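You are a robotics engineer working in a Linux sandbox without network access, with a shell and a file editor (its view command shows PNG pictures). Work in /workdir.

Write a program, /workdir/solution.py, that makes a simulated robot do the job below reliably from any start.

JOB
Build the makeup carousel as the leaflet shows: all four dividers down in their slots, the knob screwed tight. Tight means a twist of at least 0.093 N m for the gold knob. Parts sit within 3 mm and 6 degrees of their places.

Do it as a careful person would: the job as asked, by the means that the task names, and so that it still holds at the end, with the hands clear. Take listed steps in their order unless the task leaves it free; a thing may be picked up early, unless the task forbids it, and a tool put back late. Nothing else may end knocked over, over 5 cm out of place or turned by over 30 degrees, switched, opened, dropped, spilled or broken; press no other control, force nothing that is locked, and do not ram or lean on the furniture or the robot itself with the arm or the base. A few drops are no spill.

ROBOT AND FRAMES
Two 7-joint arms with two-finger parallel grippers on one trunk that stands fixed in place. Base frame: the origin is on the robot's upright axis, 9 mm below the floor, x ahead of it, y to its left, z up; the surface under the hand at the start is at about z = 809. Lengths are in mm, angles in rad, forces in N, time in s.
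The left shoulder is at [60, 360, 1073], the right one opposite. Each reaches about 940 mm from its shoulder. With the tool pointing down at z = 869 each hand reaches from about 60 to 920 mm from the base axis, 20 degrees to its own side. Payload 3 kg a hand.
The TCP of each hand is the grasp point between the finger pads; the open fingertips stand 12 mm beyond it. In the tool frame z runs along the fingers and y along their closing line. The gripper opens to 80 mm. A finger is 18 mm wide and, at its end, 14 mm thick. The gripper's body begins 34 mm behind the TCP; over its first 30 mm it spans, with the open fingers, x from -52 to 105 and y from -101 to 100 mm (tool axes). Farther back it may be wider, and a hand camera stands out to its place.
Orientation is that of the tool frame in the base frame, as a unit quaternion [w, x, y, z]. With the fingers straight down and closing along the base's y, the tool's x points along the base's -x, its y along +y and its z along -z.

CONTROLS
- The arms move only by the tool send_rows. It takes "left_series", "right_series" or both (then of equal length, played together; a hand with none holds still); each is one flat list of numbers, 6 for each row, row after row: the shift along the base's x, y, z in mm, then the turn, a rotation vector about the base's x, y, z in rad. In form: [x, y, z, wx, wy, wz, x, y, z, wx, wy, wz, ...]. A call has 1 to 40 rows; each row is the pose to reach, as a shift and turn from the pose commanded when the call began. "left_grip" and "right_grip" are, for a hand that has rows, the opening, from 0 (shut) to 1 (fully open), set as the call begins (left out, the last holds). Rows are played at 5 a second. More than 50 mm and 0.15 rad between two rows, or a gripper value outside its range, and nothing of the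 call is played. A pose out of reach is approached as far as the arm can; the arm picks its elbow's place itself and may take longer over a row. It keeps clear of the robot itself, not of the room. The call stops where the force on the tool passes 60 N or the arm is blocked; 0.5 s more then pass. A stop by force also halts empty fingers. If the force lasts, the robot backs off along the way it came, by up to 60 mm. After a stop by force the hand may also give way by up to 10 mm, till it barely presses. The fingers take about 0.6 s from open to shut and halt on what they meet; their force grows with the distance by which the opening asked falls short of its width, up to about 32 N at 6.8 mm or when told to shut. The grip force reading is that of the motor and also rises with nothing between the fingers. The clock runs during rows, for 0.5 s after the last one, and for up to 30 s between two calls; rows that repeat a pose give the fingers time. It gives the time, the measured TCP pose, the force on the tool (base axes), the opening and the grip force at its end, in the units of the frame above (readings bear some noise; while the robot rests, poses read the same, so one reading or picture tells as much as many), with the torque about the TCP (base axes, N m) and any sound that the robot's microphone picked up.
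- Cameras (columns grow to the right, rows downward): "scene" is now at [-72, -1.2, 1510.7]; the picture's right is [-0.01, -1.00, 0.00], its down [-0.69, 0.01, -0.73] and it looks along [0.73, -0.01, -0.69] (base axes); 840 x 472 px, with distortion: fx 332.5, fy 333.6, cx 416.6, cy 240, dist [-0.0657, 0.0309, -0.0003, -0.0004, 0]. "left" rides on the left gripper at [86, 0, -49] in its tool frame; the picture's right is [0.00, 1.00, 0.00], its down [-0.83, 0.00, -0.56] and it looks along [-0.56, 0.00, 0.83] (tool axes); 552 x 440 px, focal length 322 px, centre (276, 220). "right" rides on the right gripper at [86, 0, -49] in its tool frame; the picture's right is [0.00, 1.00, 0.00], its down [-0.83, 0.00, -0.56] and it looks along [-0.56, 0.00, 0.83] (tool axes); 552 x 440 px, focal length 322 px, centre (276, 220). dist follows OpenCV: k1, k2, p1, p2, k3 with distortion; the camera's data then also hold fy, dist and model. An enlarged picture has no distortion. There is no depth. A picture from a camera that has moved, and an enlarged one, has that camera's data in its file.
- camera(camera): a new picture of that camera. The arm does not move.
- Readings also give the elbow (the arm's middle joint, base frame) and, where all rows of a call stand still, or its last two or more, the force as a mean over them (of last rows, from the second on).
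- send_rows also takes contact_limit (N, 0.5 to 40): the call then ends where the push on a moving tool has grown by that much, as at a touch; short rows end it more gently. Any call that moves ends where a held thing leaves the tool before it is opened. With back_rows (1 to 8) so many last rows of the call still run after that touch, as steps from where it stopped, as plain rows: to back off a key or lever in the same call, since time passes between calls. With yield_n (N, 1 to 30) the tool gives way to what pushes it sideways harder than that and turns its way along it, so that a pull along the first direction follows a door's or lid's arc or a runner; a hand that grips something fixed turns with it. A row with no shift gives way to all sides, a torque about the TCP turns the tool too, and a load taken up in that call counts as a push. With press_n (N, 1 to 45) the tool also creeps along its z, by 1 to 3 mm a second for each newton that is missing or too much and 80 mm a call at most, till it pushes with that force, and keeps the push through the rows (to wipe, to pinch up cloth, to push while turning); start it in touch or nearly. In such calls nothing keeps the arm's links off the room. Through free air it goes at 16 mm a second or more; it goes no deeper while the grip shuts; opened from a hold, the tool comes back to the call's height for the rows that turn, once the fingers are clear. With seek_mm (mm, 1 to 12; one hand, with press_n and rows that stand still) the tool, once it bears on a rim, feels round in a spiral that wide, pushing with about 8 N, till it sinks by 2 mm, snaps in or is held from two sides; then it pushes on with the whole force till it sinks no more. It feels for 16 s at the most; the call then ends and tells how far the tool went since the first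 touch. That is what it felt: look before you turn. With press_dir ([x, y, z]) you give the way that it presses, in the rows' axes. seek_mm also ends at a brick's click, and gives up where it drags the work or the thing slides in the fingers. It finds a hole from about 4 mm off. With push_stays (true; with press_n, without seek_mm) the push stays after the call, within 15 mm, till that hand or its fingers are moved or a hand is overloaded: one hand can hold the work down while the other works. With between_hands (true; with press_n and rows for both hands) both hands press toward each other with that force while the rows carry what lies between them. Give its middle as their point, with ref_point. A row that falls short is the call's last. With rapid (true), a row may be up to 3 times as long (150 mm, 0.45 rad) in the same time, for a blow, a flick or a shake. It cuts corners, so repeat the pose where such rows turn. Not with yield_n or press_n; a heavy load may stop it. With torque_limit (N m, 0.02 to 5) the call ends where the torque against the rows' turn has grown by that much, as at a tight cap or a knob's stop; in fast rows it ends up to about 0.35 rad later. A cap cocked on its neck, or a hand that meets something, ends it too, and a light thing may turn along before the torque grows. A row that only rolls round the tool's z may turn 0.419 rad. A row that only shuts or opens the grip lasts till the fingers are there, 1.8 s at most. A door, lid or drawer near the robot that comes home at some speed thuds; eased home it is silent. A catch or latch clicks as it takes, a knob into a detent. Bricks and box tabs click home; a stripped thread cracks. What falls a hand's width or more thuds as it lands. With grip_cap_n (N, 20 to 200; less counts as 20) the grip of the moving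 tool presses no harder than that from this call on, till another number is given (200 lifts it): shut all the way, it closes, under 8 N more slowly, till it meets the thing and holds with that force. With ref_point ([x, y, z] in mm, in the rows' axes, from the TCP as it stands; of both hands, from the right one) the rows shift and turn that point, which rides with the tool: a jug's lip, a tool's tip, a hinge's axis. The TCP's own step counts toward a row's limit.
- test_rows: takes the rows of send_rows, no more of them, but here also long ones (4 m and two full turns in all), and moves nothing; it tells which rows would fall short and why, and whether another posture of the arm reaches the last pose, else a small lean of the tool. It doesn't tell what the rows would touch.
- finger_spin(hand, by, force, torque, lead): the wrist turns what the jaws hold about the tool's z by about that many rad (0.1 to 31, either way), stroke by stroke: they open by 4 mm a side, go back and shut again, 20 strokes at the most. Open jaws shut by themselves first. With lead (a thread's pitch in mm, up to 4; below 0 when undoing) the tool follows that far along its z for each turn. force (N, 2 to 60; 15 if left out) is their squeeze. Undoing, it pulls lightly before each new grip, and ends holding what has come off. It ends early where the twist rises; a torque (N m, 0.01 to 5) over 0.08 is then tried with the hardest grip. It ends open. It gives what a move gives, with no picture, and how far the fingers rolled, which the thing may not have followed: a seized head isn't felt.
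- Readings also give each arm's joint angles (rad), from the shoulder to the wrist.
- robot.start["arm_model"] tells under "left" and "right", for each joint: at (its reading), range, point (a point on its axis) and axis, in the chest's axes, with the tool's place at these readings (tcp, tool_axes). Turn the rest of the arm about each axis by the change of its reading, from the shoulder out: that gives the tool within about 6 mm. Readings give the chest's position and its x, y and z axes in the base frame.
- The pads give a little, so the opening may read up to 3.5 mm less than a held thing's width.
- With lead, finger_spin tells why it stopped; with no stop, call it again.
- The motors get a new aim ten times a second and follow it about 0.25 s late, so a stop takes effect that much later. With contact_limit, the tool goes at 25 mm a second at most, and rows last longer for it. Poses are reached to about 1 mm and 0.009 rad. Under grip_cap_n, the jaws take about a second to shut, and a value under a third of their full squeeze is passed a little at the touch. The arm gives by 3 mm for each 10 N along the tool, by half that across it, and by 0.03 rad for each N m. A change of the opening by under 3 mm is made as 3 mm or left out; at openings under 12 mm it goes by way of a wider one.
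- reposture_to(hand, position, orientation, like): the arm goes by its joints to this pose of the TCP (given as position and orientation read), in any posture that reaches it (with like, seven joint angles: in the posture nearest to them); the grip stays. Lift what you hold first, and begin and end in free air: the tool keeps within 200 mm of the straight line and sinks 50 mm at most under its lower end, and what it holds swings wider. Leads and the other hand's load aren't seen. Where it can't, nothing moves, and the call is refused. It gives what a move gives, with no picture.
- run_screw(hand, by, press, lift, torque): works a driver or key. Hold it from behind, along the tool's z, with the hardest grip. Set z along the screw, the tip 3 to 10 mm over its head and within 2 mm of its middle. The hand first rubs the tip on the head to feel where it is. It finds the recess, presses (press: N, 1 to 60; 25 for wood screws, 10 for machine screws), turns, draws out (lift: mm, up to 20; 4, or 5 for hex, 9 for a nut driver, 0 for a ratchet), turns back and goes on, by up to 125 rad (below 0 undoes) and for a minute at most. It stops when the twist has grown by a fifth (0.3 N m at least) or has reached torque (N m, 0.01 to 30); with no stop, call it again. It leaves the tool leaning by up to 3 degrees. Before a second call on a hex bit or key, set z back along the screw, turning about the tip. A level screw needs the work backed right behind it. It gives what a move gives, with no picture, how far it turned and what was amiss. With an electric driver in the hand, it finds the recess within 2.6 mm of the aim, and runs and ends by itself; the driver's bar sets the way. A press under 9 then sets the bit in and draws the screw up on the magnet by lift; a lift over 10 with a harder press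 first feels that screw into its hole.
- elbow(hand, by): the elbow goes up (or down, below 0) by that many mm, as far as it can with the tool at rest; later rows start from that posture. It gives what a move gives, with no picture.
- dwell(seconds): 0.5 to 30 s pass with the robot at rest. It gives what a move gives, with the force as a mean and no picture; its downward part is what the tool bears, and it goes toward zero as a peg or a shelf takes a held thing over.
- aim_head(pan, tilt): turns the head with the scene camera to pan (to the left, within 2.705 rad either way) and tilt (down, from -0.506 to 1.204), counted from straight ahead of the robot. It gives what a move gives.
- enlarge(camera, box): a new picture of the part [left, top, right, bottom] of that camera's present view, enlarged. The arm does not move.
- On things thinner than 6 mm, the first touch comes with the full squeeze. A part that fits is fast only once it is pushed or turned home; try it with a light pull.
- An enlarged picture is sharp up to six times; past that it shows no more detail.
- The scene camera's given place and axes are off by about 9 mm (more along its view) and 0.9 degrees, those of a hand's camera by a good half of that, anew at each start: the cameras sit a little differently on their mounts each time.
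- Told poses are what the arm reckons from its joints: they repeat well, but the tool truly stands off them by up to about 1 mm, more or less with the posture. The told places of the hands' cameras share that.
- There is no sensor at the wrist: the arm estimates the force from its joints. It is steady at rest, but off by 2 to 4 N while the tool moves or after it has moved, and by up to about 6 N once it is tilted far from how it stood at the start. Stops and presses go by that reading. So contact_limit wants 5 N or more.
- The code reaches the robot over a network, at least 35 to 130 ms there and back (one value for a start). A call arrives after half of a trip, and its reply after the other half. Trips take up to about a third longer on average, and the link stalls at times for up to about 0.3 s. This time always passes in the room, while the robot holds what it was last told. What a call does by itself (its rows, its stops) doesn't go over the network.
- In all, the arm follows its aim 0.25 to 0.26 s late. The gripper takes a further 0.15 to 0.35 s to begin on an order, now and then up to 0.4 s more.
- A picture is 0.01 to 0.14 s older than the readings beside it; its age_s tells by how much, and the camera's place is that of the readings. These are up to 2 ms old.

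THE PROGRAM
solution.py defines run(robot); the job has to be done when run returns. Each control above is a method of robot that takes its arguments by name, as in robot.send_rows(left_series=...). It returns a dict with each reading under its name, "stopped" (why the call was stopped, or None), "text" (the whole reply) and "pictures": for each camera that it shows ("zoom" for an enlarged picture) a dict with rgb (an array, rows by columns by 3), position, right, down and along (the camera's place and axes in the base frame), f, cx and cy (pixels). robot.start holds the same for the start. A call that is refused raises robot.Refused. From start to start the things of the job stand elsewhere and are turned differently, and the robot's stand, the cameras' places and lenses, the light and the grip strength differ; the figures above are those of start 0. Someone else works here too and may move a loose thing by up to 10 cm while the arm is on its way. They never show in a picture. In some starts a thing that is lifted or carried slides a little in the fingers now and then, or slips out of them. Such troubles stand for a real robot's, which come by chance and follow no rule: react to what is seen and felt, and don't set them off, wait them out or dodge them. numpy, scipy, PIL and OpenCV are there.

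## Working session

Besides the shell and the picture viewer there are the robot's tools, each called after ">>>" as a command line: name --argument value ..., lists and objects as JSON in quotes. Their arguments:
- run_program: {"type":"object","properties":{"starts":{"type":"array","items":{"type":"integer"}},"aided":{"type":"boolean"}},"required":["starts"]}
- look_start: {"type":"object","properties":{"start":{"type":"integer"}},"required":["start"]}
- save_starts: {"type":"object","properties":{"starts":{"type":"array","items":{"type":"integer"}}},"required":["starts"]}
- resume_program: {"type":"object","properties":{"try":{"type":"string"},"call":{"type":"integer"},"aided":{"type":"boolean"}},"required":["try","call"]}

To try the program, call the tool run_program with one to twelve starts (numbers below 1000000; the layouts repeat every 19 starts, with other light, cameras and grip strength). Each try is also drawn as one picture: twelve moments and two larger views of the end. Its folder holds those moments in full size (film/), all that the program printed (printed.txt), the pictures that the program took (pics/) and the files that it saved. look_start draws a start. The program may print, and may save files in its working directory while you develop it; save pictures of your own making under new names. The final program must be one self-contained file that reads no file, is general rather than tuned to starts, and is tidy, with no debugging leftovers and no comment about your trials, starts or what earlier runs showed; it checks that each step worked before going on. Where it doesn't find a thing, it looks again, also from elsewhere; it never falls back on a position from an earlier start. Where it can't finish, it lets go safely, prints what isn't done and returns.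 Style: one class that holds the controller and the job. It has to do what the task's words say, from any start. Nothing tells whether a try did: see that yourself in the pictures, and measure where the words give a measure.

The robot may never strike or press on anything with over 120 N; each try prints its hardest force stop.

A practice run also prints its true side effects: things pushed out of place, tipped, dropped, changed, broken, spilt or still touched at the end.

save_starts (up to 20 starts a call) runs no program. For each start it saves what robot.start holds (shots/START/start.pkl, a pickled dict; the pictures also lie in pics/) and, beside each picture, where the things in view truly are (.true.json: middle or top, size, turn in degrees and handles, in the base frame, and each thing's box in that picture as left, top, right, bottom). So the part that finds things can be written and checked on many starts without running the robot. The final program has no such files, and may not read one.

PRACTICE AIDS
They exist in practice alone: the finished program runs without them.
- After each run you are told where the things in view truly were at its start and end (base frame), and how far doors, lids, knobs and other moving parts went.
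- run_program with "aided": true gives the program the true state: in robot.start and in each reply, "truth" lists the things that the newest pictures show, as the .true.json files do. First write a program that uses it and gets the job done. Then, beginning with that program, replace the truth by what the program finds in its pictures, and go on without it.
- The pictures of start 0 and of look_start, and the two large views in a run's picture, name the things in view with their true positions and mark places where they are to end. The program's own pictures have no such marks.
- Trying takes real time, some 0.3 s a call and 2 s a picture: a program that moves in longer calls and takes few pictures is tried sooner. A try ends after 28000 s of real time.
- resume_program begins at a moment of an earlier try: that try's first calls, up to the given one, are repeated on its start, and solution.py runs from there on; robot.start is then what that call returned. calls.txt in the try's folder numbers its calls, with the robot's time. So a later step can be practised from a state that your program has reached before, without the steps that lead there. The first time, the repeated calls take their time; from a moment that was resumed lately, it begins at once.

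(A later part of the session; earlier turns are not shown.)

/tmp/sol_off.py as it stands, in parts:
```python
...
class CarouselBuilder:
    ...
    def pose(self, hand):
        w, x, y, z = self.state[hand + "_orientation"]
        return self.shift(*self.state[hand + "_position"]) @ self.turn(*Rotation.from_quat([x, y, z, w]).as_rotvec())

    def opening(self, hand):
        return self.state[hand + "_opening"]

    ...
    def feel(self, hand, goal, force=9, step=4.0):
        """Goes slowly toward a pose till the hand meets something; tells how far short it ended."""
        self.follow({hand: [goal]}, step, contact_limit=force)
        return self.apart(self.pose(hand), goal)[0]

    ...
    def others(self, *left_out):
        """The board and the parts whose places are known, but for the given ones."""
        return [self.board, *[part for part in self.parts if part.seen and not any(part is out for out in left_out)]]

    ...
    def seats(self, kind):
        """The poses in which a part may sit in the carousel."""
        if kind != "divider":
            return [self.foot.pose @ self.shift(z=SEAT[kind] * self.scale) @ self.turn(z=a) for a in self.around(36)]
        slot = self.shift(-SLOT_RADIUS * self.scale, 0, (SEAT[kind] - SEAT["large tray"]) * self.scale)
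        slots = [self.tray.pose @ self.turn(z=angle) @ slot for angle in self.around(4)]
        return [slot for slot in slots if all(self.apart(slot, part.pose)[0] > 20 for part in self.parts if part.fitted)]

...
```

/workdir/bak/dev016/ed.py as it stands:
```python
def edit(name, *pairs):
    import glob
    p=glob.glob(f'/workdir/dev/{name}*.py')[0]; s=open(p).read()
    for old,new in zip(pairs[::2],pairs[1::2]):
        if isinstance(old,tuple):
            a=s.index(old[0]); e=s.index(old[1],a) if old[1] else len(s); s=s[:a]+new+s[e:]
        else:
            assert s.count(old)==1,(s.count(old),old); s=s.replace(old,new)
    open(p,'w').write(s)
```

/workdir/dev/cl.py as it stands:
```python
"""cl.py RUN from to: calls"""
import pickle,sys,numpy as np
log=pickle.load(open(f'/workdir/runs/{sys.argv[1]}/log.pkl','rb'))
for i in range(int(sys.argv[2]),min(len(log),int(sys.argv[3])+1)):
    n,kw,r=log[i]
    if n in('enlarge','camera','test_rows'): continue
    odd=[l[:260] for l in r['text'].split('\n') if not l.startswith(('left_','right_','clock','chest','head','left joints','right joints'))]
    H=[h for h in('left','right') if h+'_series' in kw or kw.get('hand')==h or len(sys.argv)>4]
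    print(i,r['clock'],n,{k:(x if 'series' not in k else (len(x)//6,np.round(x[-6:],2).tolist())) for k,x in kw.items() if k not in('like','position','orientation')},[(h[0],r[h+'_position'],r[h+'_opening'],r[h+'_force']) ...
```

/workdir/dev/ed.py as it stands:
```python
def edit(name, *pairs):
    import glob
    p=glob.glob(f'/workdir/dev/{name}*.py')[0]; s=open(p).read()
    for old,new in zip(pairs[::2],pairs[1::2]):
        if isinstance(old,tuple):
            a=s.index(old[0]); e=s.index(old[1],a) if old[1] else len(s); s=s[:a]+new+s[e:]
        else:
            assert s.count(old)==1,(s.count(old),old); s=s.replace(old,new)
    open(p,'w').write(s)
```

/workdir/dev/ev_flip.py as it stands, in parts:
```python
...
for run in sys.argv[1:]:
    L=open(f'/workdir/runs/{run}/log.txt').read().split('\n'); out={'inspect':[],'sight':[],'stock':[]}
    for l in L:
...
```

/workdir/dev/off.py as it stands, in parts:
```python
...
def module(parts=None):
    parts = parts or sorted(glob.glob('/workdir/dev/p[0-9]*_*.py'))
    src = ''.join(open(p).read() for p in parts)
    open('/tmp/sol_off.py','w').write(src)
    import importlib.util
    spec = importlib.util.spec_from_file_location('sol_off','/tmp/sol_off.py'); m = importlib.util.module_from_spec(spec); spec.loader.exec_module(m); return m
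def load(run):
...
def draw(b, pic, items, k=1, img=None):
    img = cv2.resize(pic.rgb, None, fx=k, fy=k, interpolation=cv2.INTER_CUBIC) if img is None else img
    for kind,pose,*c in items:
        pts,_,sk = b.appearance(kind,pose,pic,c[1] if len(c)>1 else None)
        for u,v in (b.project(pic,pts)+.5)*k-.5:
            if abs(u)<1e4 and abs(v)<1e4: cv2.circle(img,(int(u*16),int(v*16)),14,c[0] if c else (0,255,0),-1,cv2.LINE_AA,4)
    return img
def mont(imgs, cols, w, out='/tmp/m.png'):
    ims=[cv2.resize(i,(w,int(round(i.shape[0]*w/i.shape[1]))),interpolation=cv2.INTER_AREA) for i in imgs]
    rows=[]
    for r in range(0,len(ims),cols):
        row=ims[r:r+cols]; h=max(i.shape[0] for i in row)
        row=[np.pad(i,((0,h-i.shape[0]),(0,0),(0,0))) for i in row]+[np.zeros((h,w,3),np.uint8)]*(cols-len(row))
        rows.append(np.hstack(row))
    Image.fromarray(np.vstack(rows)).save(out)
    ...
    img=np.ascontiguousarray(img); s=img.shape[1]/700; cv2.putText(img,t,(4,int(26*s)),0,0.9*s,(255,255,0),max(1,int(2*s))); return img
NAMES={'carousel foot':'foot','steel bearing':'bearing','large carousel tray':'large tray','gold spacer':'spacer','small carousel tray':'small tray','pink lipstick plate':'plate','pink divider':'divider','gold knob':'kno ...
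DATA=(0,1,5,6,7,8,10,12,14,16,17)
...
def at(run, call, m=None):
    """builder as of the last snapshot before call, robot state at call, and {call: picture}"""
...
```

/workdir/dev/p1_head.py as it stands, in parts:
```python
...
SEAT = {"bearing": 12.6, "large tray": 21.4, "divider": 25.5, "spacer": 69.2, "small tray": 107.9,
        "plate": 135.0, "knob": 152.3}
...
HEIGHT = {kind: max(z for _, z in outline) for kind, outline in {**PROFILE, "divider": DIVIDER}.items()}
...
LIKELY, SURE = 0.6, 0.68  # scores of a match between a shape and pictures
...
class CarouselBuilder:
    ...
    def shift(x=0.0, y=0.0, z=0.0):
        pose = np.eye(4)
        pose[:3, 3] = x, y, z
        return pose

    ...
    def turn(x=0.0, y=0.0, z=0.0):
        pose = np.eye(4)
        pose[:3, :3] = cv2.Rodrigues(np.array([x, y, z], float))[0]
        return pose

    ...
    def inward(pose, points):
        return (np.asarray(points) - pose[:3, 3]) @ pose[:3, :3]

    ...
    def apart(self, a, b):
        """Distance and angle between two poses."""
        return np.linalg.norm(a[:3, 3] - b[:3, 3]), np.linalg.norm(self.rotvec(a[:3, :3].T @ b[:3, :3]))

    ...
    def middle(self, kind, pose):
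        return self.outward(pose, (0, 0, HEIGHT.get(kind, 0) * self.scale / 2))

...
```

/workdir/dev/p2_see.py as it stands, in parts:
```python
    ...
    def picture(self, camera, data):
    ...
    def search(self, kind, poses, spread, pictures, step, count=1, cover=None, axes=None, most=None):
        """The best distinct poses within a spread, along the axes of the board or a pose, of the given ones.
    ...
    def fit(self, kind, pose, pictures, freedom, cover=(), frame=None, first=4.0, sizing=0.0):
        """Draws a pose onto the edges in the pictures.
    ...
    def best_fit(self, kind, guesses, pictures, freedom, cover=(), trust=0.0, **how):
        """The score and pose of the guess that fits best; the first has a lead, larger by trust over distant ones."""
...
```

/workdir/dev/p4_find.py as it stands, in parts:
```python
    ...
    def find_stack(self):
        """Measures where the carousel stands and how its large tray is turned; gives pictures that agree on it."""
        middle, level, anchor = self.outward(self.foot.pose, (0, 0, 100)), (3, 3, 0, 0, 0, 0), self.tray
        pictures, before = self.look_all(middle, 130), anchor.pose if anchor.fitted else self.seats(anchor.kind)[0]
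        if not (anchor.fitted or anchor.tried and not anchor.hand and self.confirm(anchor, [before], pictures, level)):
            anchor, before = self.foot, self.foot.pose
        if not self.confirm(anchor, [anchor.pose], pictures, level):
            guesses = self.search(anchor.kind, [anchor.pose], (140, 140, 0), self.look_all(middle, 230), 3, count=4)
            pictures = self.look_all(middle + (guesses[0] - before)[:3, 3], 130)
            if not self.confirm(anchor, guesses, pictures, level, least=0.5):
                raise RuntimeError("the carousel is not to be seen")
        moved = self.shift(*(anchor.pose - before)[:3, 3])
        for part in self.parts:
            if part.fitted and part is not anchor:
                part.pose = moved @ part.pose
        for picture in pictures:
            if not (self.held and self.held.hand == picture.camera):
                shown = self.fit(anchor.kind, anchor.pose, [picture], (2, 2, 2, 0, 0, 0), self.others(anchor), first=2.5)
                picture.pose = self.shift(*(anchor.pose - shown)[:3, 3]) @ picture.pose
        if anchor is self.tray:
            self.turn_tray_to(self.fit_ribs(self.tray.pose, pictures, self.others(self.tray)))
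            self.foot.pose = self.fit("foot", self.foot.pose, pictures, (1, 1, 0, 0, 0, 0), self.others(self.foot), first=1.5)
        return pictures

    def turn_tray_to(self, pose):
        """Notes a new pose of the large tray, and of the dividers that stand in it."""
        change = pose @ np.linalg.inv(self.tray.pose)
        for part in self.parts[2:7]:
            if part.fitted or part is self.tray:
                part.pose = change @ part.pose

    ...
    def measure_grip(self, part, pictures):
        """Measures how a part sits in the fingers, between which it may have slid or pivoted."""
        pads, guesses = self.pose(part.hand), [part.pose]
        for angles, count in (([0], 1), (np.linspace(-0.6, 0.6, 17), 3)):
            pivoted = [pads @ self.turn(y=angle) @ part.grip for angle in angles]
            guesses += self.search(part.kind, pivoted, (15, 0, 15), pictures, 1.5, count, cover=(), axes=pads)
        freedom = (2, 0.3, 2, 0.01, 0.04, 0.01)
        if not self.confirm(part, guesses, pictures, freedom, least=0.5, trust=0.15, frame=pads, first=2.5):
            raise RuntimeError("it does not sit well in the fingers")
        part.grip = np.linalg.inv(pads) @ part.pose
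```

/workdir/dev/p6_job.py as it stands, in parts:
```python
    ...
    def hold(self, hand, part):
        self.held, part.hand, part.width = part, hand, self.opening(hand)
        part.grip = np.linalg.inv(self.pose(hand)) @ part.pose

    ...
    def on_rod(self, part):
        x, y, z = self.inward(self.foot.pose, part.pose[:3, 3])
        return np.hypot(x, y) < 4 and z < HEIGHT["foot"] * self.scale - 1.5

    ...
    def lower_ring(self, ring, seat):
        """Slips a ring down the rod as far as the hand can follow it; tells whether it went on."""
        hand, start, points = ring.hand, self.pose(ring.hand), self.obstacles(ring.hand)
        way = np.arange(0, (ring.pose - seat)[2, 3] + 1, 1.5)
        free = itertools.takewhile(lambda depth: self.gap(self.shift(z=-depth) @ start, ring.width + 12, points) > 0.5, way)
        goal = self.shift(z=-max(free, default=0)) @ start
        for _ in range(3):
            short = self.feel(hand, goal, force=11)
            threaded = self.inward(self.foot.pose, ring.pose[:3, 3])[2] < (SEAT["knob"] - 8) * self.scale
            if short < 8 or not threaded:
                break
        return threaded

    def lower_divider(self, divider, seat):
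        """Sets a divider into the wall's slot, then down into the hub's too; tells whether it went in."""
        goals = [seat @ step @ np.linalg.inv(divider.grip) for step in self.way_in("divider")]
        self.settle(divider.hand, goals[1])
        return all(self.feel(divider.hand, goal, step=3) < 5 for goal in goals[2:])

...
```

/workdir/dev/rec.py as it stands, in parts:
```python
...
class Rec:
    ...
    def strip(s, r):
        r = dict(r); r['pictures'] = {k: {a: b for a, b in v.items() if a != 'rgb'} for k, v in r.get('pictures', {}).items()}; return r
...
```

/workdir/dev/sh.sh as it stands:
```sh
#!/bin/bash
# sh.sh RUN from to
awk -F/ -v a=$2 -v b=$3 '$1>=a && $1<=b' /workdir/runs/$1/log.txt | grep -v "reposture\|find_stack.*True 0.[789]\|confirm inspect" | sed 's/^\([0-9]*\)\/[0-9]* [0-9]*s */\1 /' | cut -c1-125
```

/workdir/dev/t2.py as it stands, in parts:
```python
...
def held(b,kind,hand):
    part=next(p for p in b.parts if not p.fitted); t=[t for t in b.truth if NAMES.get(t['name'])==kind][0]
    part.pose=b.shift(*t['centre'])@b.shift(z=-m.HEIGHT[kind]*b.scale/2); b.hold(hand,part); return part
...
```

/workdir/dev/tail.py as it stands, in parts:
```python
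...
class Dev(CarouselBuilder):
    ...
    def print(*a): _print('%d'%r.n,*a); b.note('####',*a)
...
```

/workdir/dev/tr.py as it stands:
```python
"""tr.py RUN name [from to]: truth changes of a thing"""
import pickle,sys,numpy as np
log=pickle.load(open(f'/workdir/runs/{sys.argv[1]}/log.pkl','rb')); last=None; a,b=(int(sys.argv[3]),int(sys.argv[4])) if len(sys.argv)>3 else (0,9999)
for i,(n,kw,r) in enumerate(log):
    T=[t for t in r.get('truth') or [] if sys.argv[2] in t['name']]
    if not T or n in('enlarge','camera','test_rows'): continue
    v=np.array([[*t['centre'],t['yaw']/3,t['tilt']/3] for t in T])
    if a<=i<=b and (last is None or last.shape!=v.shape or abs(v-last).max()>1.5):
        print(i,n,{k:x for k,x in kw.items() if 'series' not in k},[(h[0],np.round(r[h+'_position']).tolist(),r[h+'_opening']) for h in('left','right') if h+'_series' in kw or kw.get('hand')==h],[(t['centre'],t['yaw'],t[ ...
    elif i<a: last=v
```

```bash
cd /workdir/dev && cat > ev_line.py <<'E'
import sys,re,time; from off import *
import off
m=module(); R=[]
_l=off.load; C={}
def load1(run):
    if run not in C: C.clear(); C[run]=_l(run)
    return C[run]
off.load=load1
for run in sys.argv[2:]:
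    for l in open(f'/workdir/runs/{run}/log.txt'):
        if 'confirm measure_grip' not in l or 'True' not in l or not re.search(r'/[01]$',l.strip()): continue
        call=int(l.split('/')[0]); m,b,P=at(run,call,m); part=next(p for p in b.parts if not p.fitted); kind=part.kind
        pics=[P[k] for k in range(call-2,call+1) if k in P]; b.look_all=lambda *a:pics
        hands=[h for h in m.SIDE if b.opening(h)<60]
        if len(hands)!=1 or len(pics)<3: continue
        hand=hands[0]; TT={NAMES.get(t['name']):t for t in b.truth}
        if kind not in TT: continue
        t=min([t for t in b.truth if NAMES.get(t['name'])==kind],key=lambda t:np.linalg.norm(t['centre']-b.pose(hand)[:3,3]))
        ref=TT.get('large tray' if b.tray.fitted else 'foot')
        if ref is None or np.linalg.norm(np.subtract(ref['centre'],t['centre'])[:2])>60: continue
        yaw=t['yaw']
        if kind=='divider': yaw=np.degrees(np.arctan2(*b.pose(hand)[1::-1,1]))-90
        part.pose=b.shift(*t['centre'])@b.turn(z=np.radians(yaw))@b.shift(z=-m.HEIGHT[kind]*b.scale/2); part.seen=True; b.hold(hand,part)
        part.grip[1,3]-=b.middle(kind,part.grip)[1]; part.pose=b.pose(hand)@part.grip
        def e(pose):
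            base=b.tray if kind=='divider' else b.foot
            v=(b.middle(kind,pose)-base.pose[:3,3])-np.subtract(t['centre'],(ref if kind=='divider' else TT.get('foot',ref))['centre']); v[2]=0
            y=b.pose(hand)[:3,1]; return [v@np.cross(y,(0,0,1)),v@y]
        try: b.find_stack(); b.measure_grip(part,pics)
        except RuntimeError as x: print(run,call,x); continue
        e0=e(part.pose); out=[p for p in pics if p.camera!=hand]
        e1=e(b.fit(kind,part.pose,out,(1,1,1,0,0,0),b.others(part),first=2.5))
        R.append((kind,run,call,*e0,*e1,(np.degrees(b.yaw(b.tray.pose))-ref['yaw']+45)%90-45))
pickle.dump(R,open(f'/tmp/line{sys.argv[1]}.pkl','wb'))
E
cat > ev_line2.py <<'E'
import pickle,numpy as np
R=pickle.load(open('/tmp/line1.pkl','rb'))+pickle.load(open('/tmp/line2.pkl','rb'))
for k in ['bearing','large tray','divider','spacer','small tray','plate','knob']:
    A=np.array([r[3:] for r in R if r[0]==k])
    if len(A): print(k,len(A),'mean',A.mean(0).round(2),'rms',np.sqrt((A**2).mean(0)).round(2),'max',abs(A).max(0).round(1))
E
export OMP_NUM_THREADS=1; (python3 ev_line.py 1 019_start6 019_start9 019_start8 019_start11 018_start16 016_start2 & python3 ev_line.py 2 019_start12 019_start10 017_start7 017_start5 016_start3 016_start4; wait); python3 ev_line2.py
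```

```text
bearing 13 mean [0.45 0.39 0.41 0.38 1.17] rms [ 0.66  1.09  0.65  1.09 12.99] max [ 1.4  2.5  1.4  2.5 31.8]
large tray 12 mean [ 0.1   0.82  0.09  0.44 -8.75] rms [ 0.59  1.21  0.47  0.76 22.34] max [ 1.3  2.4  1.   1.7 39. ]
divider 50 mean [-0.17 -0.32 -0.11 -0.23  0.23] rms [0.57 0.72 0.55 0.66 0.83] max [2.1 2.1 2.1 1.9 3. ]
spacer 14 mean [ 0.35  0.26  0.41  0.26 -0.05] rms [0.69 0.68 0.7  0.61 0.45] max [1.3 1.8 1.4 1.4 0.9]
small tray 12 mean [-0.28  0.52 -0.24  0.37 -0.22] rms [0.84 0.85 0.61 0.68 0.66] max [1.9 1.4 1.6 1.2 1.6]
plate 22 mean [ 0.14  0.83  0.12  0.74 -0.21] rms [1.15 1.18 0.98 1.07 0.66] max [2.2 2.1 2.3 2.4 1.7]
knob 12 mean [0.52 0.21 0.34 0.22 0.32] rms [1.03 1.08 0.97 0.94 0.79] max [2.6 2.  2.5 1.9 1.6]
```

```bash
cd /workdir/dev && python3 - <<'E'
from ed import edit
edit('p4', '''        moved = self.shift(*(anchor.pose - before)[:3, 3])
''','''        own = [picture for picture in pictures if self.held and self.held.hand == picture.camera]
        anchor.pose = self.fit(anchor.kind, anchor.pose, own, (1, 1, 0, 0, 0, 0), self.others(anchor), first=2.5)
        moved = self.shift(*(anchor.pose - before)[:3, 3])
''')
E
export OMP_NUM_THREADS=1; (python3 ev_line.py 1 019_start6 019_start9 019_start8 019_start11 018_start16 016_start2 & python3 ev_line.py 2 019_start12 019_start10 017_start7 017_start5 016_start3 016_start4; wait); python3 ev_line2.py; python3 - <<'E'
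import pickle,numpy as np
R=pickle.load(open('/tmp/line1.pkl','rb'))+pickle.load(open('/tmp/line2.pkl','rb'))
for r in R:
    if max(map(abs,r[5:7]))>1.6 or r[0]=='divider' and abs(r[7])>1.5: print(r[:3],np.round(r[3:],1))
E
```

```text
bearing 13 mean [0.52 0.01 0.5  0.01 1.17] rms [ 0.75  0.74  0.74  0.74 12.99] max [ 1.2  1.5  1.2  1.5 31.8]
large tray 12 mean [ 0.09  0.81  0.09  0.43 -8.75] rms [ 0.59  1.19  0.46  0.74 22.34] max [ 1.3  2.4  0.9  1.6 39. ]
divider 50 mean [-0.22 -0.23 -0.14 -0.17  0.19] rms [0.65 0.7  0.63 0.66 0.77] max [2.3 2.  2.3 1.8 2.6]
spacer 14 mean [ 0.21  0.06  0.26  0.06 -0.04] rms [0.61 0.45 0.58 0.46 0.47] max [1.1 1.  1.  1.1 1. ]
small tray 12 mean [-0.12  0.31 -0.21  0.23 -0.12] rms [0.65 0.68 0.54 0.57 0.65] max [1.2 1.3 1.2 1.  1.6]
plate 22 mean [ 0.26  0.58  0.17  0.5  -0.29] rms [0.87 1.05 0.76 0.95 0.68] max [1.5 2.5 1.5 2.8 1.5]
knob 12 mean [0.52 0.16 0.34 0.19 0.23] rms [0.97 0.82 0.82 0.74 0.84] max [2.4 2.1 2.2 2.  1.8]
('knob', '019_start9', 368) [ 2.4  0.1  2.2 -0.1  0.2]
('divider', '019_start11', 145) [-2.3  0.4 -2.3  0.5 -1.3]
('divider', '019_start11', 182) [-2.1 -0.9 -2.1 -1.   2. ]
('plate', '019_start11', 498) [-1.5  2.5 -1.5  2.8 -1. ]
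('plate', '019_start11', 514) [ 0.1  2.1  0.5  1.6 -0.9]
('knob', '019_start11', 636) [ 0.2  2.1  0.3  2.  -1.4]
('large tray', '018_start16', 74) [ -0.2   2.4   0.3   1.6 -20. ]
('divider', '019_start12', 206) [ 0.4 -1.7  0.4 -1.6  1.9]
('divider', '019_start12', 228) [-0.5 -2.  -0.4 -1.8  2.6]
```

```bash
cd /workdir/dev && cat > t3.py <<'E'
from off import *
m=module(); run,call,hand=sys.argv[1],int(sys.argv[2]),sys.argv[3]
m,b,P=at(run,call,m); part=next(p for p in b.parts if not p.fitted); kind=part.kind
t=min([t for t in b.truth if NAMES.get(t['name'])==kind],key=lambda t:np.linalg.norm(t['centre']-b.pose(hand)[:3,3]))
part.pose=b.shift(*t['centre'])@b.turn(z=np.radians(t['yaw']))@b.shift(z=-m.HEIGHT[kind]*b.scale/2); b.hold(hand,part)
pics=[P[k] for k in range(call-2,call+1)]; b.look_all=lambda *a:pics; old=[p.pose.copy() for p in pics]; print('before',b.tray.pose[:3,3].round(1),b.foot.pose[:3,3].round(1),b.scale)
b.find_stack(); b.measure_grip(part,pics)
print([(p.pose-o)[:3,3].round(1) for p,o in zip(pics,old)]); print(b.tray.pose[:3,3].round(1),b.foot.pose[:3,3].round(1),b.middle(kind,part.pose).round(1))
print([(t['name'],t['centre'],t['size'],t['foot_top_z']) for t in b.truth if t['name'] in NAMES and 'divider' not in t['name']])
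ims=[draw(b,p,[(q.kind,q.pose,(0,255,0),b.others(q)) for q in (b.foot,b.tray,part)],2) for p in pics]
mont([ims[0][:,300:1400],*ims[1:]],3,660)
E
python3 t3.py 019_start11 498 right; grep gauge ../runs/019_start11/log.txt
```

```text
before [ 625.3 -119.1  825. ] [ 625.1 -119.2  803.8] 0.9920806278225596
[array([ 0.2, -1.1, -0.1]), array([ 0. , -0.9, -0.2]), array([0., 0., 0.])]
[ 625.4 -120.1  825. ] [ 625.1 -120.2  803.8] [ 624.4 -119.5  989.7]
[('carousel foot', [623.0, -119.0, 886.0], [113.0, 113.0, 161.0], [805.0, 967.0]), ('steel bearing', [623.0, -120.0, 823.0], [45.0, 43.0, 9.0], [819.0, 827.0]), ('large carousel tray', [624.0, -119.0, 851.0], [148.0, 148.0, 47.0], [827.0, 874.0]), ('gold spacer', [624.0, -119.0, 893.0], [22.0, 22.0, 38.0], [874.0, 912.0]), ('small carousel tray', [624.0, -119.0, 925.0], [104.0, 104.0, 26.0], [912.0, 939.0]), ('pink lipstick plate', [625.0, -119.0, 989.0], [98.0, 98.0, 15.0], [981.0, 997.0]), ('gold knob', [611.0, -512.0, 820.0], [30.0, 30.0, 30.0], [805.0, 836.0])]
18/13 10s gauge 99.45 [620.09, -115.66, 803.62] err [0.1, 1.3, -1.0] tilt 0/0
31/18 47s gauge 99.21 [620.32, -116.51, 803.79] err [0.3, 0.5, -1.1] tilt 0/0
```

View /tmp/m.png

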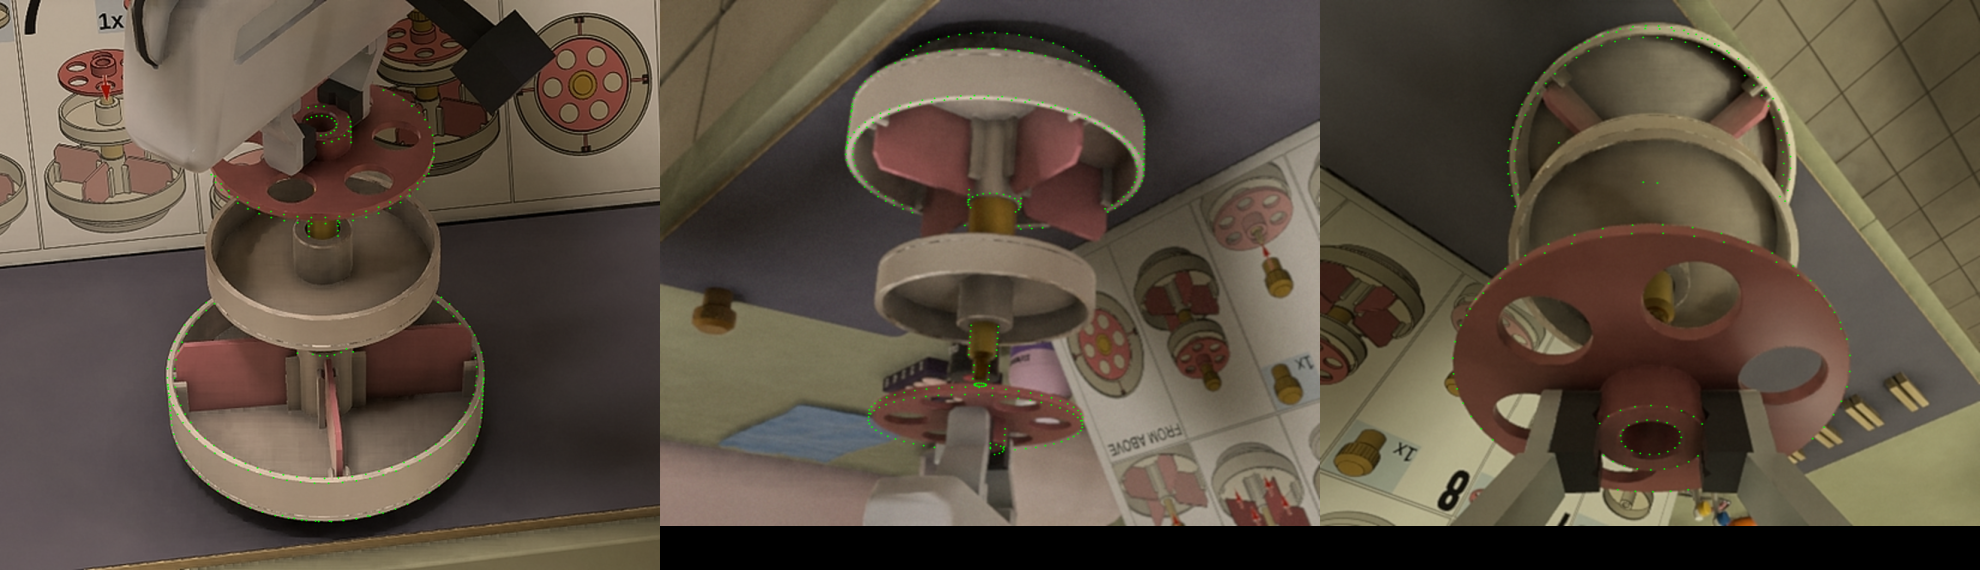

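```bash
cd /workdir/dev && python3 - <<'E'
from ed import edit
edit('p4', ('        own = [picture for picture in pictures if self.held','        if anchor is self.tray:'),'''        self.register(anchor, pictures)
        moved = self.shift(*(anchor.pose - before)[:3, 3])
        for part in self.parts:
            if part.fitted and part is not anchor:
                part.pose = moved @ part.pose
''',
'    def turn_tray_to(self, pose):','''    def register(self, anchor, pictures):
        """Places a part as the loaded hand's camera sees it, and shifts the other cameras till they agree."""
        loaded, cover = self.held.hand if self.held else None, self.others(anchor)
        for picture in sorted(pictures, key=lambda picture: picture.camera != loaded):
            guesses = [anchor.pose, *self.search(anchor.kind, [anchor.pose], (4, 4, 0), [picture], 0.7, cover=cover)]
            freedom = (1.5, 1.5, 0 if picture.camera == loaded else 1.5, 0, 0, 0)
            score, shown = self.best_fit(anchor.kind, guesses, [picture], freedom, cover, first=1.5)
            if score > LIKELY and picture.camera == loaded:
                anchor.pose = shown
            elif score > LIKELY:
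                picture.pose = self.shift(*(anchor.pose - shown)[:3, 3]) @ picture.pose

    def turn_tray_to(self, pose):''')
E
cat > evl.sh <<'E'
export OMP_NUM_THREADS=1; (python3 ev_line.py 1 019_start6 019_start9 019_start8 019_start11 018_start16 016_start2 & python3 ev_line.py 2 019_start12 019_start10 017_start7 017_start5 016_start3 016_start4; wait); python3 ev_line2.py
E
cat >> ev_line2.py <<'E'
for r in R:
    if max(map(abs,r[5:7]))>1.6 or r[0]=='divider' and abs(r[7])>1.5: print(r[:3],np.round(r[3:],1))
E
sh evl.sh
```

```text
bearing 13 mean [ 0.64 -0.12  0.63 -0.12  1.17] rms [ 0.92  0.61  0.92  0.6  12.99] max [ 1.8  1.2  1.9  1.2 31.8]
large tray 12 mean [ 0.1   0.81  0.1   0.42 -8.75] rms [ 0.59  1.21  0.5   0.75 22.34] max [ 1.3  2.4  1.2  1.7 39. ]
divider 50 mean [-0.23 -0.18 -0.15 -0.11  0.1 ] rms [0.48 0.64 0.44 0.57 0.52] max [1.1 1.6 0.9 1.4 1.1]
spacer 14 mean [ 0.12  0.02  0.19  0.06 -0.08] rms [0.67 0.49 0.62 0.45 0.5 ] max [1.5 1.  1.2 1.2 1. ]
small tray 12 mean [-0.12  0.24 -0.19  0.19 -0.18] rms [0.79 0.63 0.53 0.54 0.63] max [1.5 1.  1.  1.  1.6]
plate 22 mean [ 0.63  0.27  0.42  0.2  -0.3 ] rms [0.98 0.57 0.84 0.49 0.6 ] max [1.8 1.2 1.6 1.1 1. ]
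knob 12 mean [0.74 0.11 0.53 0.12 0.09] rms [1.06 0.55 0.88 0.5  0.66] max [2.4 0.9 2.2 0.9 1.7]
('knob', '019_start9', 368) [ 2.4  0.1  2.2 -0.   0.2]
('bearing', '019_start11', 66) [  1.8   0.4   1.9   0.4 -20.7]
('plate', '019_start11', 565) [ 1.8  0.3  1.6 -0.2 -0.2]
('large tray', '018_start16', 74) [ -0.1   2.4   0.3   1.7 -20. ]
```

```bash
cd /workdir/dev && python3 - <<'E'
from ed import edit
edit('p4','''            raise RuntimeError("it does not sit well in the fingers")
''','''            raise RuntimeError("it does not sit well in the fingers")
        outside = [picture for picture in pictures if picture.camera != part.hand]
        part.pose = self.fit(part.kind, part.pose, outside, (1, 1, 1, 0, 0, 0), self.others(part), first=2.5)
''')
edit('p6',('        goal = self.shift(z=-max(free, default=0)) @ start','    def lower_divider'),'''        lowest = start[2, 3] - max(free, default=0)
        for _ in range(3):
            before = self.pose(hand)
            short = self.feel(hand, self.shift(z=lowest - before[2, 3]) @ before, force=11)
            if short < 8 or self.apart(before, self.pose(hand))[0] < 3 or not self.on_rod(ring):
                break
        return self.inward(self.foot.pose, ring.pose[:3, 3])[2] < (SEAT["knob"] - 8) * self.scale

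''')
E
sh sh.sh 019_start8 440 510 | cut -c1-170; python3 cl.py 019_start8 464 490 both | cut -c1-220
```

```text
444 confirm measure_grip knob True 0.75 3 err [0.9, -0.2, 0.5] tilt 0/0
444 grip [-0.48, -0.19, 10.81] d [-0.3, 0.35, 0.28] [-0.15, 0.07, -0.0] 29.8
446 feel short 2.26 [0.4, -1.1, 4.1] 
447 finger_spin None
450 confirm centre_on knob True 0.72 3 err [0.7, 0.7, 0.5] tilt 0/0
452 left 4.23
453 finger_spin None
456 confirm centre_on knob True 0.74 3 err [-0.2, 0.3, 0.4] tilt 0/0
459 left 2.19
460 finger_spin None
463 confirm centre_on knob True 0.71 3 err [-0.1, 0.0, -0.2] tilt 0/0
464 left -0.46
465 finger_spin the twist at the wrist rose to the torque asked for
468 confirm centre_on knob True 0.74 3 err [-0.2, 0.5, -0.2] tilt 0/0
469 left -0.49
474 feel short 0.83 [-2.3, 0.6, 2.7] 
477 confirm centre_on knob True 0.76 2 err [-0.1, -0.0, -0.4] tilt 0/0
478 left -0.63
479 finger_spin None
481 confirm centre_on knob True 0.73 2 err [0.1, 0.1, -0.2] tilt 0/0
482 left -0.43
483 finger_spin None
485 confirm centre_on knob True 0.77 2 err [0.6, 0.1, 0.0] tilt 0/0
486 left -0.22
487 finger_spin None
488 #### knob: it does not come tight
499 inspect knob False [-0.11, 0.07, -1.33]
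502 confirm take_stock knob False 0.39 3 
502 confirm take_stock knob False 0.46 3 
508 confirm make_out knob False 0.15 3 
508 confirm make_out knob False 0.47 3 
464 951.6 send_rows {'left_series': (2, [0.01, -0.02, -1.06, 0.01, -0.02, -0.0])} [('l', [728.8, 44.7, 987.2], 47.2, [-0.3, 0.2, 1.1]), ('r', [410.1, -352.4, 1135.0], 79.7, [0.6, 0.9, 1.2])] 
465 965.8 finger_spin {'hand': 'left', 'by': 12, 'force': 15, 'torque': 0.06, 'lead': 1.25} [('l', [728.8, 44.8, 987.3], 47.2, [0.8, -1.9, 0.0]), ('r', [410.1, -352.4, 1135.0], 79.7, [0.4, 0.8, 1.4])] ['fingers rolled: 0
469 967.1 send_rows {'left_series': (2, [0.06, 0.71, -0.28, 0.0, -0.0, -0.0])} [('l', [728.8, 46.0, 987.1], 47.2, [1.0, -2.4, -0.2]), ('r', [410.1, -352.4, 1135.0], 79.7, [0.5, 0.7, 1.4])] 
471 968.7 send_rows {'right_series': (1, [0.0, 0.0, 0.0, 0.0, 0.0, 0.0]), 'right_grip': 0.0} [('l', [728.9, 46.0, 987.2], 47.2, [1.0, -2.4, -0.1]), ('r', [410.1, -352.4, 1135.0], 0.0, [0.4, 0.8, 1.4])] 
472 972.5 send_rows {'right_series': (16, [214.09, 275.38, -159.7, 0.36, -0.27, 0.06])} [('l', [728.9, 46.2, 987.1], 47.2, [1.2, -2.0, 0.4]), ('r', [624.5, -76.8, 975.4], 0.0, [-1.5, 0.0, 2.6])] 
473 975.5 send_rows {'right_series': (12, [60.22, 86.49, -75.72, -0.0, 0.0, 0.0])} [('l', [729.0, 45.8, 987.0], 47.2, [0.4, -1.7, -0.4]), ('r', [684.2, 9.8, 899.4], 0.0, [-1.9, 0.5, 2.4])] 
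474 977.8 send_rows {'right_series': (9, [0.52, -0.11, -10.72, 0.0, -0.0, 0.0]), 'contact_limit': 6} [('l', [729.0, 45.7, 987.0], 47.2, [0.4, -1.7, -0.4]), ('r', [684.8, 9.8, 889.5], 0.0, [-2.3, 0.6, 2.7])] 
475 979.4 send_rows {'right_series': (5, [0.0, 0.0, 0.0, 0.0, 0.0, 0.0]), 'press_n': 10, 'press_dir': [0, 0, -1], 'push_stays': True} [('l', [729.0, 45.7, 987.0], 47.2, [0.4, -1.7, -0.4]), ('r', [684.4, 9.7, 880.0], 0.0,
478 980.5 send_rows {'left_series': (2, [-0.07, -0.74, -0.13, 0.0, -0.0, -0.0])} [('l', [729.1, 44.4, 987.0], 47.2, [0.7, -1.1, -0.4]), ('r', [684.3, 9.7, 870.5], 0.0, [-1.9, 0.6, 2.7])] 
479 1000.2 finger_spin {'hand': 'left', 'by': 3, 'force': 30, 'torque': 0.15, 'lead': 1.25} [('l', [729.7, 43.4, 986.6], 46.1, [1.2, -0.4, 0.1]), ('r', [684.6, 9.3, 864.9], 0.0, [-1.0, 0.1, 3.0])] ['fingers rolled: 3.002
482 1001.4 send_rows {'left_series': (2, [0.37, 0.7, 0.48, -0.0, -0.0, 0.0])} [('l', [730.4, 44.4, 987.4], 46.1, [1.7, -1.1, -0.8]), ('r', [684.6, 9.3, 864.8], 0.0, [-1.0, 0.1, 3.0])] 
483 1022.5 finger_spin {'hand': 'left', 'by': 3, 'force': 30, 'torque': 0.15, 'lead': 1.25} [('l', [730.3, 46.2, 986.9], 47.0, [-0.7, -0.9, -0.4]), ('r', [684.6, 9.3, 864.8], 0.0, [-2.1, 0.1, 3.2])] ['fingers rolled: 3.0
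486 1023.7 send_rows {'left_series': (2, [1.33, -0.17, 0.39, 0.0, -0.0, -0.0])} [('l', [731.1, 46.2, 987.1], 47.0, [-0.4, -1.2, 0.1]), ('r', [684.6, 9.3, 864.8], 0.0, [-2.0, 0.2, 3.1])] 
487 1051.2 finger_spin {'hand': 'left', 'by': 3, 'force': 30, 'torque': 0.15, 'lead': 1.25} [('l', [732.0, 45.1, 987.1], 46.1, [0.8, 0.6, -0.9]), ('r', [684.6, 9.2, 864.8], 0.0, [-1.0, 0.2, 2.3])] ['fingers rolled: 3.002
488 1056.0 send_rows {'right_series': (21, [-60.41, -86.22, 110.5, 0.0, -0.0, 0.0])} [('l', [732.2, 45.2, 986.8], 46.1, [1.3, -0.8, -0.6]), ('r', [624.4, -76.4, 974.9], 0.0, [-0.7, 0.8, 1.5])] 
489 1057.0 send_rows {'left_series': (1, [0.0, 0.0, 0.0, 0.0, 0.0, 0.0]), 'left_grip': 0.63875} [('l', [732.1, 45.2, 986.9], 51.0, [1.2, -0.9, -0.5]), ('r', [624.5, -76.3, 974.9], 0.0, [-0.8, 0.8, 1.5])] 
490 1058.3 send_rows {'left_series': (4, [-0.0, -0.0, 30.0, 0.0, 0.0, 0.0])} [('l', [732.5, 45.7, 1017.1], 51.0, [1.2, -0.3, -1.0]), ('r', [624.5, -76.4, 974.9], 0.0, [-0.8, 0.6, 1.6])] 
```

```bash
cd /workdir/dev && python3 tr.py 019_start8 large 444 490 | cut -c1-200; python3 tr.py 019_start8 foot 444 490 | awk '{print $1,$2,$(NF-1)}' | tr '\n' ';'; python3 - <<'E'
from off import *
m,b,P=at('019_start8',499); k=b.parts[-1]; seat=b.seats('knob')[0]
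pics=[P[i] for i in sorted(P)[-3:]]; print(sorted(P)[-8:]); b.look_all=lambda *a:pics; b.find_stack(); seat=b.seats('knob')[0]; k.seen=False; c=b.others(k)
f=b.fit('knob',seat,pics,(1,1,3,.03,.03,.03),c,first=2.5); print([round(b.score('knob',f,[p],c),2) for p in pics],b.score('knob',f,pics,c))
E
sh sh.sh 019_start8 491 499; grep -c . ../runs/019_start8/log.txt; grep "^49[0-9]" ../runs/019_start8/log.txt | cut -c1-150
```

```text
453 finger_spin {'hand': 'left', 'by': 12, 'force': 15, 'torque': 0.06, 'lead': 1.25} [('l', [730.0, 44.0, 989.0], 47.2)] [([730.0, 44.0, 853.0], 26.0, 0)]
460 finger_spin {'hand': 'left', 'by': 12, 'force': 15, 'torque': 0.06, 'lead': 1.25} [('l', [729.0, 45.0, 988.0], 47.2)] [([729.0, 45.0, 853.0], 14.0, 0)]
479 finger_spin {'hand': 'left', 'by': 3, 'force': 30, 'torque': 0.15, 'lead': 1.25} [('l', [730.0, 43.0, 987.0], 46.1)] [([731.0, 44.0, 853.0], -32.0, 0)]
483 finger_spin {'hand': 'left', 'by': 3, 'force': 30, 'torque': 0.15, 'lead': 1.25} [('l', [730.0, 46.0, 987.0], 47.0)] [([732.0, 46.0, 853.0], -33.0, 0)]
447 finger_spin -87.0,;453 finger_spin -89.0,;460 finger_spin -101.0,;479 finger_spin 102.0,;483 finger_spin -69.0,;487 finger_spin 119.0,;[477, 480, 481, 484, 485, 497, 498, 499]
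[np.float64(0.8), np.float64(0.66), np.float64(0.74)] 0.7041157438815822
499 inspect knob False [-0.11, 0.07, -1.33]
564
494/212 1068s    reposture_to None
499/215 1074s   confirm find_stack large tray True 0.74 3 err [-0.2, -0.0, -0.2] tilt 0/0
499/215 1074s   confirm inspect knob True 0.7 3 err [-0.1, -0.0, -1.1] tilt 0/0
499/215 1074s inspect knob False [-0.11, 0.07, -1.33]
```

```bash
cd /workdir/dev && grep -h "s inspect\|confirm inspect" ../runs/01[6-9]*/log.txt | grep "confirm inspect" | awk '{k=$5; if(k=="large"||k=="small"){t=$7;s=$8}else{t=$6;s=$7}; print k,t,s}' | sort | awk '{a[$1" "$2]=a[$1" "$2]" "$3} END{for(k in a) print k,a[k]}' | sort | cut -c1-200; python3 - <<'E'
import pickle,numpy as np
for run,c in (('019_start12',280),('019_start12',600),('019_start11',280)):
    log=pickle.load(open(f'/workdir/runs/{run}/log.pkl','rb'))
    for i in range(c-5,c+2):
        n,kw,r=log[i]
        if n in('send_rows','test_rows'):
            h='left' if 'left_series' in kw else 'right'; s=np.reshape(kw[h+'_series'],(-1,6))
            print(run,i,n,h,len(s),s[-1].round(1).tolist(),(np.round(r[h+'_position']).tolist(),np.round(r[h+'_joint angles'],2).tolist(),r['stopped']) if n=='send_rows' else r['text'][:140])
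print([ (j['range']) for j in log[0][2]['arm_model']['left']['joints']] if 'joints' in log[0][2]['arm_model']['left'] else log[0][2]['arm_model']['left'].keys())
E
```

```text
bearing False  0.23
bearing True  0.79 0.79 0.84 0.85 0.86 0.86 0.86 0.86 0.86 0.86 0.87 0.87 0.87 0.88 0.88 0.89
divider False  0.11 0.11 0.11 0.11 0.11 0.11 0.11 0.11 0.11 0.12 0.12 0.13 0.13 0.13 0.14 0.15 0.15 0.15 0.15 0.15 0.15 0.16 0.16 0.16 0.16 0.16 0.17 0.17 0.17 0.17 0.17 0.17 0.18 0.18 0.19
divider True  0.66 0.67 0.69 0.69 0.7 0.71 0.72 0.72 0.72 0.73 0.73 0.73 0.73 0.73 0.73 0.73 0.74 0.74 0.74 0.74 0.74 0.74 0.75 0.75 0.75 0.75 0.75 0.75 0.75 0.76 0.76 0.76 0.76 0.76 0.76 0.77 0.77 0.
knob False  0.08 0.08 0.08 0.08 0.09 0.09 0.09 0.09 0.09 0.09 0.09 0.09 0.09 0.1 0.1
knob True  0.67 0.69 0.7 0.72 0.72 0.72 0.72 0.72 0.72 0.73 0.73 0.73 0.74 0.74 0.74 0.74 0.74 0.74 0.75 0.75 0.75 0.76 0.76 0.77 0.77 0.77 0.78
large False  0.28 0.28
large True  0.84 0.86 0.86 0.91 0.91 0.91 0.91 0.91 0.91 0.91 0.92 0.92 0.92 0.92 0.92 0.92
plate False  0.18 0.18
plate True  0.79 0.8 0.82 0.82 0.83 0.83 0.83 0.83 0.84 0.84 0.84 0.84 0.84 0.85 0.86
small False  0.3
small True  0.79 0.84 0.87 0.87 0.88 0.88 0.88 0.88 0.88 0.88 0.88 0.88 0.89 0.9 0.92
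spacer False  0.16 0.17 0.17 0.19
spacer True  0.82 0.85 0.85 0.86 0.86 0.86 0.87 0.87 0.88 0.88 0.88 0.88 0.88 0.89 0.89
019_start12 275 send_rows left 1 [0.0, 0.0, 0.0, 0.0, 0.0, 0.0] ([410.0, 265.0, 1135.0], [-0.18, -0.87, 0.26, 2.73, 0.68, 1.03, -1.17], None)
019_start12 279 test_rows right 5 [19.5, -310.8, -40.7, 0.2, 1.5, -1.3] every row is in reach
019_start12 280 send_rows right 25 [21.1, -162.9, 105.0, 0.2, 1.5, -1.3] ([660.0, 46.0, 910.0], [2.86, -0.94, -2.23, 1.97, -0.19, -0.17, -3.04], None)
019_start12 281 send_rows right 31 [-14.8, -58.9, -45.4, 1.1, 1.4, -2.1] ([645.0, -14.0, 864.0], [2.5, -1.38, -1.81, 1.95, -2.01, 0.89, 1.0], None)
019_start12 595 send_rows right 2 [0.2, 0.5, 0.4, -0.0, -0.0, 0.0] ([690.0, -205.0, 977.0], [-0.03, 0.41, 0.3, 1.78, -0.14, 0.98, -1.4], None)
019_start12 596 send_rows right 2 [-0.3, -0.7, -0.7, -0.0, -0.0, 0.0] ([689.0, -206.0, 976.0], [-0.03, 0.41, 0.3, 1.78, -0.14, 0.97, -1.4], None)
019_start12 597 test_rows left 6 [264.5, -414.1, -249.6, -0.5, -0.1, -0.8] every row is in reach
019_start12 598 send_rows left 1 [0.0, 0.0, 0.0, 0.0, 0.0, 0.0] ([410.0, 264.0, 1134.0], [0.63, -0.94, -0.44, 2.78, -0.11, 0.83, -0.56], None)
019_start12 599 send_rows left 18 [278.5, -309.3, -166.0, -0.5, -0.1, -0.8] ([688.0, -45.0, 969.0], [2.81, -0.97, -2.12, 1.6, 0.24, 0.68, -1.57], None)
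019_start12 600 send_rows left 12 [-13.8, -104.9, -76.2, -0.0, -0.0, 0.0] ([675.0, -139.0, 899.0], [2.86, -1.72, -1.63, 1.37, -0.98, 0.77, -0.95], None)
019_start12 601 send_rows left 10 [9.1, 72.6, 52.4, 0.0, 0.0, 0.0] ([684.0, -67.0, 952.0], [2.67, -1.48, -1.73, 1.56, -0.69, 0.74, -1.04], None)
019_start11 275 send_rows right 1 [0.0, 0.0, 0.0, 0.0, 0.0, 0.0] ([410.0, -460.0, 1135.0], [0.02, -0.78, -0.44, 2.63, 0.19, 1.07, -1.3], None)
019_start11 279 send_rows right 28 [169.5, 491.2, -133.6, -0.7, -1.4, 1.9] ([579.0, 31.0, 1001.0], [2.64, -0.62, -1.92, 2.29, 0.33, -0.2, -3.29], None)
019_start11 280 send_rows right 8 [38.0, 69.6, -60.8, 0.0, -0.0, 0.0] ([610.0, 87.0, 949.0], [2.88, -0.89, -2.01, 2.04, 0.56, -0.28, -3.66], None)
019_start11 281 send_rows right 1 [0.0, 0.0, 0.0, 0.0, 0.0, 0.0] ([610.0, 87.0, 949.0], [2.88, -0.89, -2.01, 2.04, 0.56, -0.28, -3.66], None)
dict_keys(['at', 'range', 'point', 'axis', 'slides', 'tcp', 'tool_axes'])
```

```bash
cd /workdir/dev && python3 - <<'E'
import pickle,numpy as np,glob
for d in sorted(glob.glob('/workdir/runs/01[7-9]*')):
    log=pickle.load(open(d+'/log.pkl','rb')); out=[]; st={'left':0,'right':0}; rep=[]
    for i,(n,kw,r) in enumerate(log):
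        if 'left_joint angles' not in r: continue
        if n=='reposture_to': h=kw['hand']; rep.append('%d%s:%.1f'%(i,h[0],abs(np.subtract(r[h+'_joint angles'],kw['like'])).max()))
        for h in st:
            j=r[h+'_joint angles']; bad=abs(j[0])>2
            if bad and not st[h]: out.append('%d%s'%(i,h[0]))
            st[h]=bad
    print(d[-11:],len(log),'mirrored',out,'| reposture',' '.join(rep))
log=pickle.load(open('/workdir/runs/019_start12/log.pkl','rb'))
print(log[0][2]['arm_model']['left']['range'])
for i,(n,kw,r) in enumerate(log):
    if n=='reposture_to' and kw['hand']=='left': print(i,np.round(kw['like'],2),np.round(r['left_joint angles'],2))
import collections,re
c=collections.Counter()
for d in sorted(glob.glob('/workdir/runs/01[7-9]*')):
    for n,kw,r in pickle.load(open(d+'/log.pkl','rb')):
        if n=='test_rows': c[re.sub(r'(?<!joint )\b[\d.]+\b','#',r['text'])[-170:]]+=1
for k,v in c.most_common(9): print(v,repr(k))
E
```

```text
017_start10 216 mirrored [] | reposture 23l:0.0 52r:0.0
/017_start5 360 mirrored [] | reposture 23l:0.0 29r:0.0 56r:0.0 208l:0.0 266r:0.0 354l:0.0
/017_start7 554 mirrored ['340l', '371l', '534l'] | reposture 23l:0.0 29r:0.0 76r:0.0 104l:0.0 133l:0.0 294l:0.0 342l:0.0 373l:0.0 461r:0.0 548l:0.0
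/017_start8 443 mirrored ['424r'] | reposture 23l:0.0 29r:0.0 80l:0.0 135l:0.0 167l:0.0 278l:0.0
018_start10 1724 mirrored ['668l', '1658r'] | reposture 23l:0.0 53r:0.0 143l:0.0 514l:0.0 1246l:0.0 1599l:0.0 1720r:0.0
018_start16 401 mirrored ['113l', '144l', '176l'] | reposture 23l:0.0 29r:0.0 115l:0.0 146l:0.0 178l:0.0
/018_start8 30 mirrored [] | reposture 23l:0.0 29r:0.0
019_start10 740 mirrored [] | reposture 25l:0.0 59r:0.0 158l:0.0 254l:0.0 294l:0.0 305r:0.0 338l:0.0 587r:0.0 736r:0.0
019_start11 681 mirrored ['155l', '191l', '279r', '342l'] | reposture 25l:0.0 31r:0.0 157l:0.0 193l:0.0 256l:0.0 315l:0.0 344l:0.0
019_start12 647 mirrored ['196l', '265r', '357l', '599l'] | reposture 25l:0.0 31r:0.0 198l:0.0 276l:0.0 288r:0.0 323r:0.0 359l:0.0 396l:0.0 548r:0.0 606l:0.0 609r:0.0
/019_start6 444 mirrored [] | reposture 25l:0.0 61r:0.0 159l:0.0 276l:0.0 375r:0.0 440r:0.0
/019_start8 1299 mirrored ['210l', '258l'] | reposture 25l:0.0 31r:0.0 98l:0.0 134l:0.0 174l:0.0 212l:0.0 260l:0.0 398r:0.0 423r:0.0 494l:0.0 520l:0.0 533l:0.0 546r:0.0 553r:0.0 560r:0.0 573l:0.0 580r:0.0 587l:0.0 600l:0.0 613r:0.0 620r:0.0 627r:0.0 640l:0.0 647r:0.0 654l:0.0 667l:0.0 680r:0.0 687r:0.0 694r:0.0 707l:0.0 714r:0.0 721l:0.0 734l:0.0 747r:0.0 754r:0.0 761r:0.0 774r:0.0 781l:0.0 788l:0.0 801l:0.0 814r:0.0 821r:0.0 828r:0.0 841l:0.0 848r:0.0 855l:0.0 868l:0.0 881r:0.0 888r:0.0 895r:0.0 908l:0.0 915r:0.0 922l:0.0 935l:0.0 948r:0.0 955r:0.0 962r:0.0 975l:0.0 982r:0.0 989l:0.0 1002l:0.0 1015r:0.0 1022r:0.0 1029r:0.0 1042l:0.0 1049r:0.0 1056l:0.0 1069l:0.0 1082r:0.0 1089r:0.0 1096r:0.0 1109l:0.0 1116r:0.0 1123l:0.0 1136l:0.0 1149r:0.0 1156r:0.0 1163r:0.0 1176r:0.0 1183l:0.0 1190l:0.0 1203l:0.0 1216r:0.0 1223r:0.0 1230r:0.0 1243r:0.0 1250l:0.0 1257l:0.0 1270l:0.0 1283r:0.0 1290r:0.0 1297r:0.0
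/019_start9 418 mirrored ['401l'] | reposture 175l:0.0 212l:0.0
[[-2.86234, 2.86234], [-1.72788, 1.72788], [-2.86234, 2.86234], [0.10472, 3.03687], [-2.86234, 2.86234], [-0.57596, 3.12414], [-3.64774, 2.07694]]
25 [ 0.41 -0.87 -0.24  2.78  0.17  0.84 -0.78] [ 0.4  -0.88 -0.23  2.78  0.17  0.85 -0.78]
198 [ 0.41 -0.87 -0.24  2.78  0.17  0.84 -0.78] [ 0.4  -0.88 -0.23  2.78  0.17  0.84 -0.78]
276 [ 0.41 -0.87 -0.24  2.78  0.17  0.84 -0.78] [ 0.4  -0.88 -0.24  2.78  0.18  0.84 -0.77]
359 [ 0.41 -0.87 -0.24  2.78  0.17  0.84 -0.78] [ 0.41 -0.88 -0.24  2.78  0.17  0.84 -0.78]
396 [ 0.41 -0.87 -0.24  2.78  0.17  0.84 -0.78] [ 0.4  -0.88 -0.24  2.78  0.18  0.84 -0.78]
606 [ 0.41 -0.87 -0.24  2.78  0.17  0.84 -0.78] [ 0.4  -0.88 -0.24  2.78  0.17  0.84 -0.78]
888 'every row is in reach'
368 'right hand would fall short: row #, # (row #: the arm would meet the other arm; short by # mm and # rad; no clear posture reaches the last pose from here)'
75 'right hand would fall short: row #, #, # (row #: the arm would meet the other arm; short by # mm and # rad; no clear posture reaches the last pose from here)'
49 'm would meet the other arm; short by # mm and # rad; no clear posture reaches the last pose from here; it does with the tool turned by [#, #, -#] rad about the base axes)'
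44 'right hand would fall short: row # (row #: the arm would meet the other arm; short by # mm and # rad; no clear posture reaches the last pose from here)'
25 'rm would meet the other arm; short by # mm and # rad; no clear posture reaches the last pose from here; it does with the tool turned by [#, #, #] rad about the base axes)'
23 'left hand would fall short: row #, #, # (row #: the arm would meet the other arm; short by # mm and # rad; another posture of the arm reaches the last pose)'
14 'm would meet the other arm; short by # mm and # rad; no clear posture reaches the last pose from here; it does with the tool turned by [#, -#, #] rad about the base axes)'
14 'left hand would fall short: row #, #, #, # (row #: the arm would meet the other arm; short by # mm and # rad; another posture of the arm reaches the last pose)'
```

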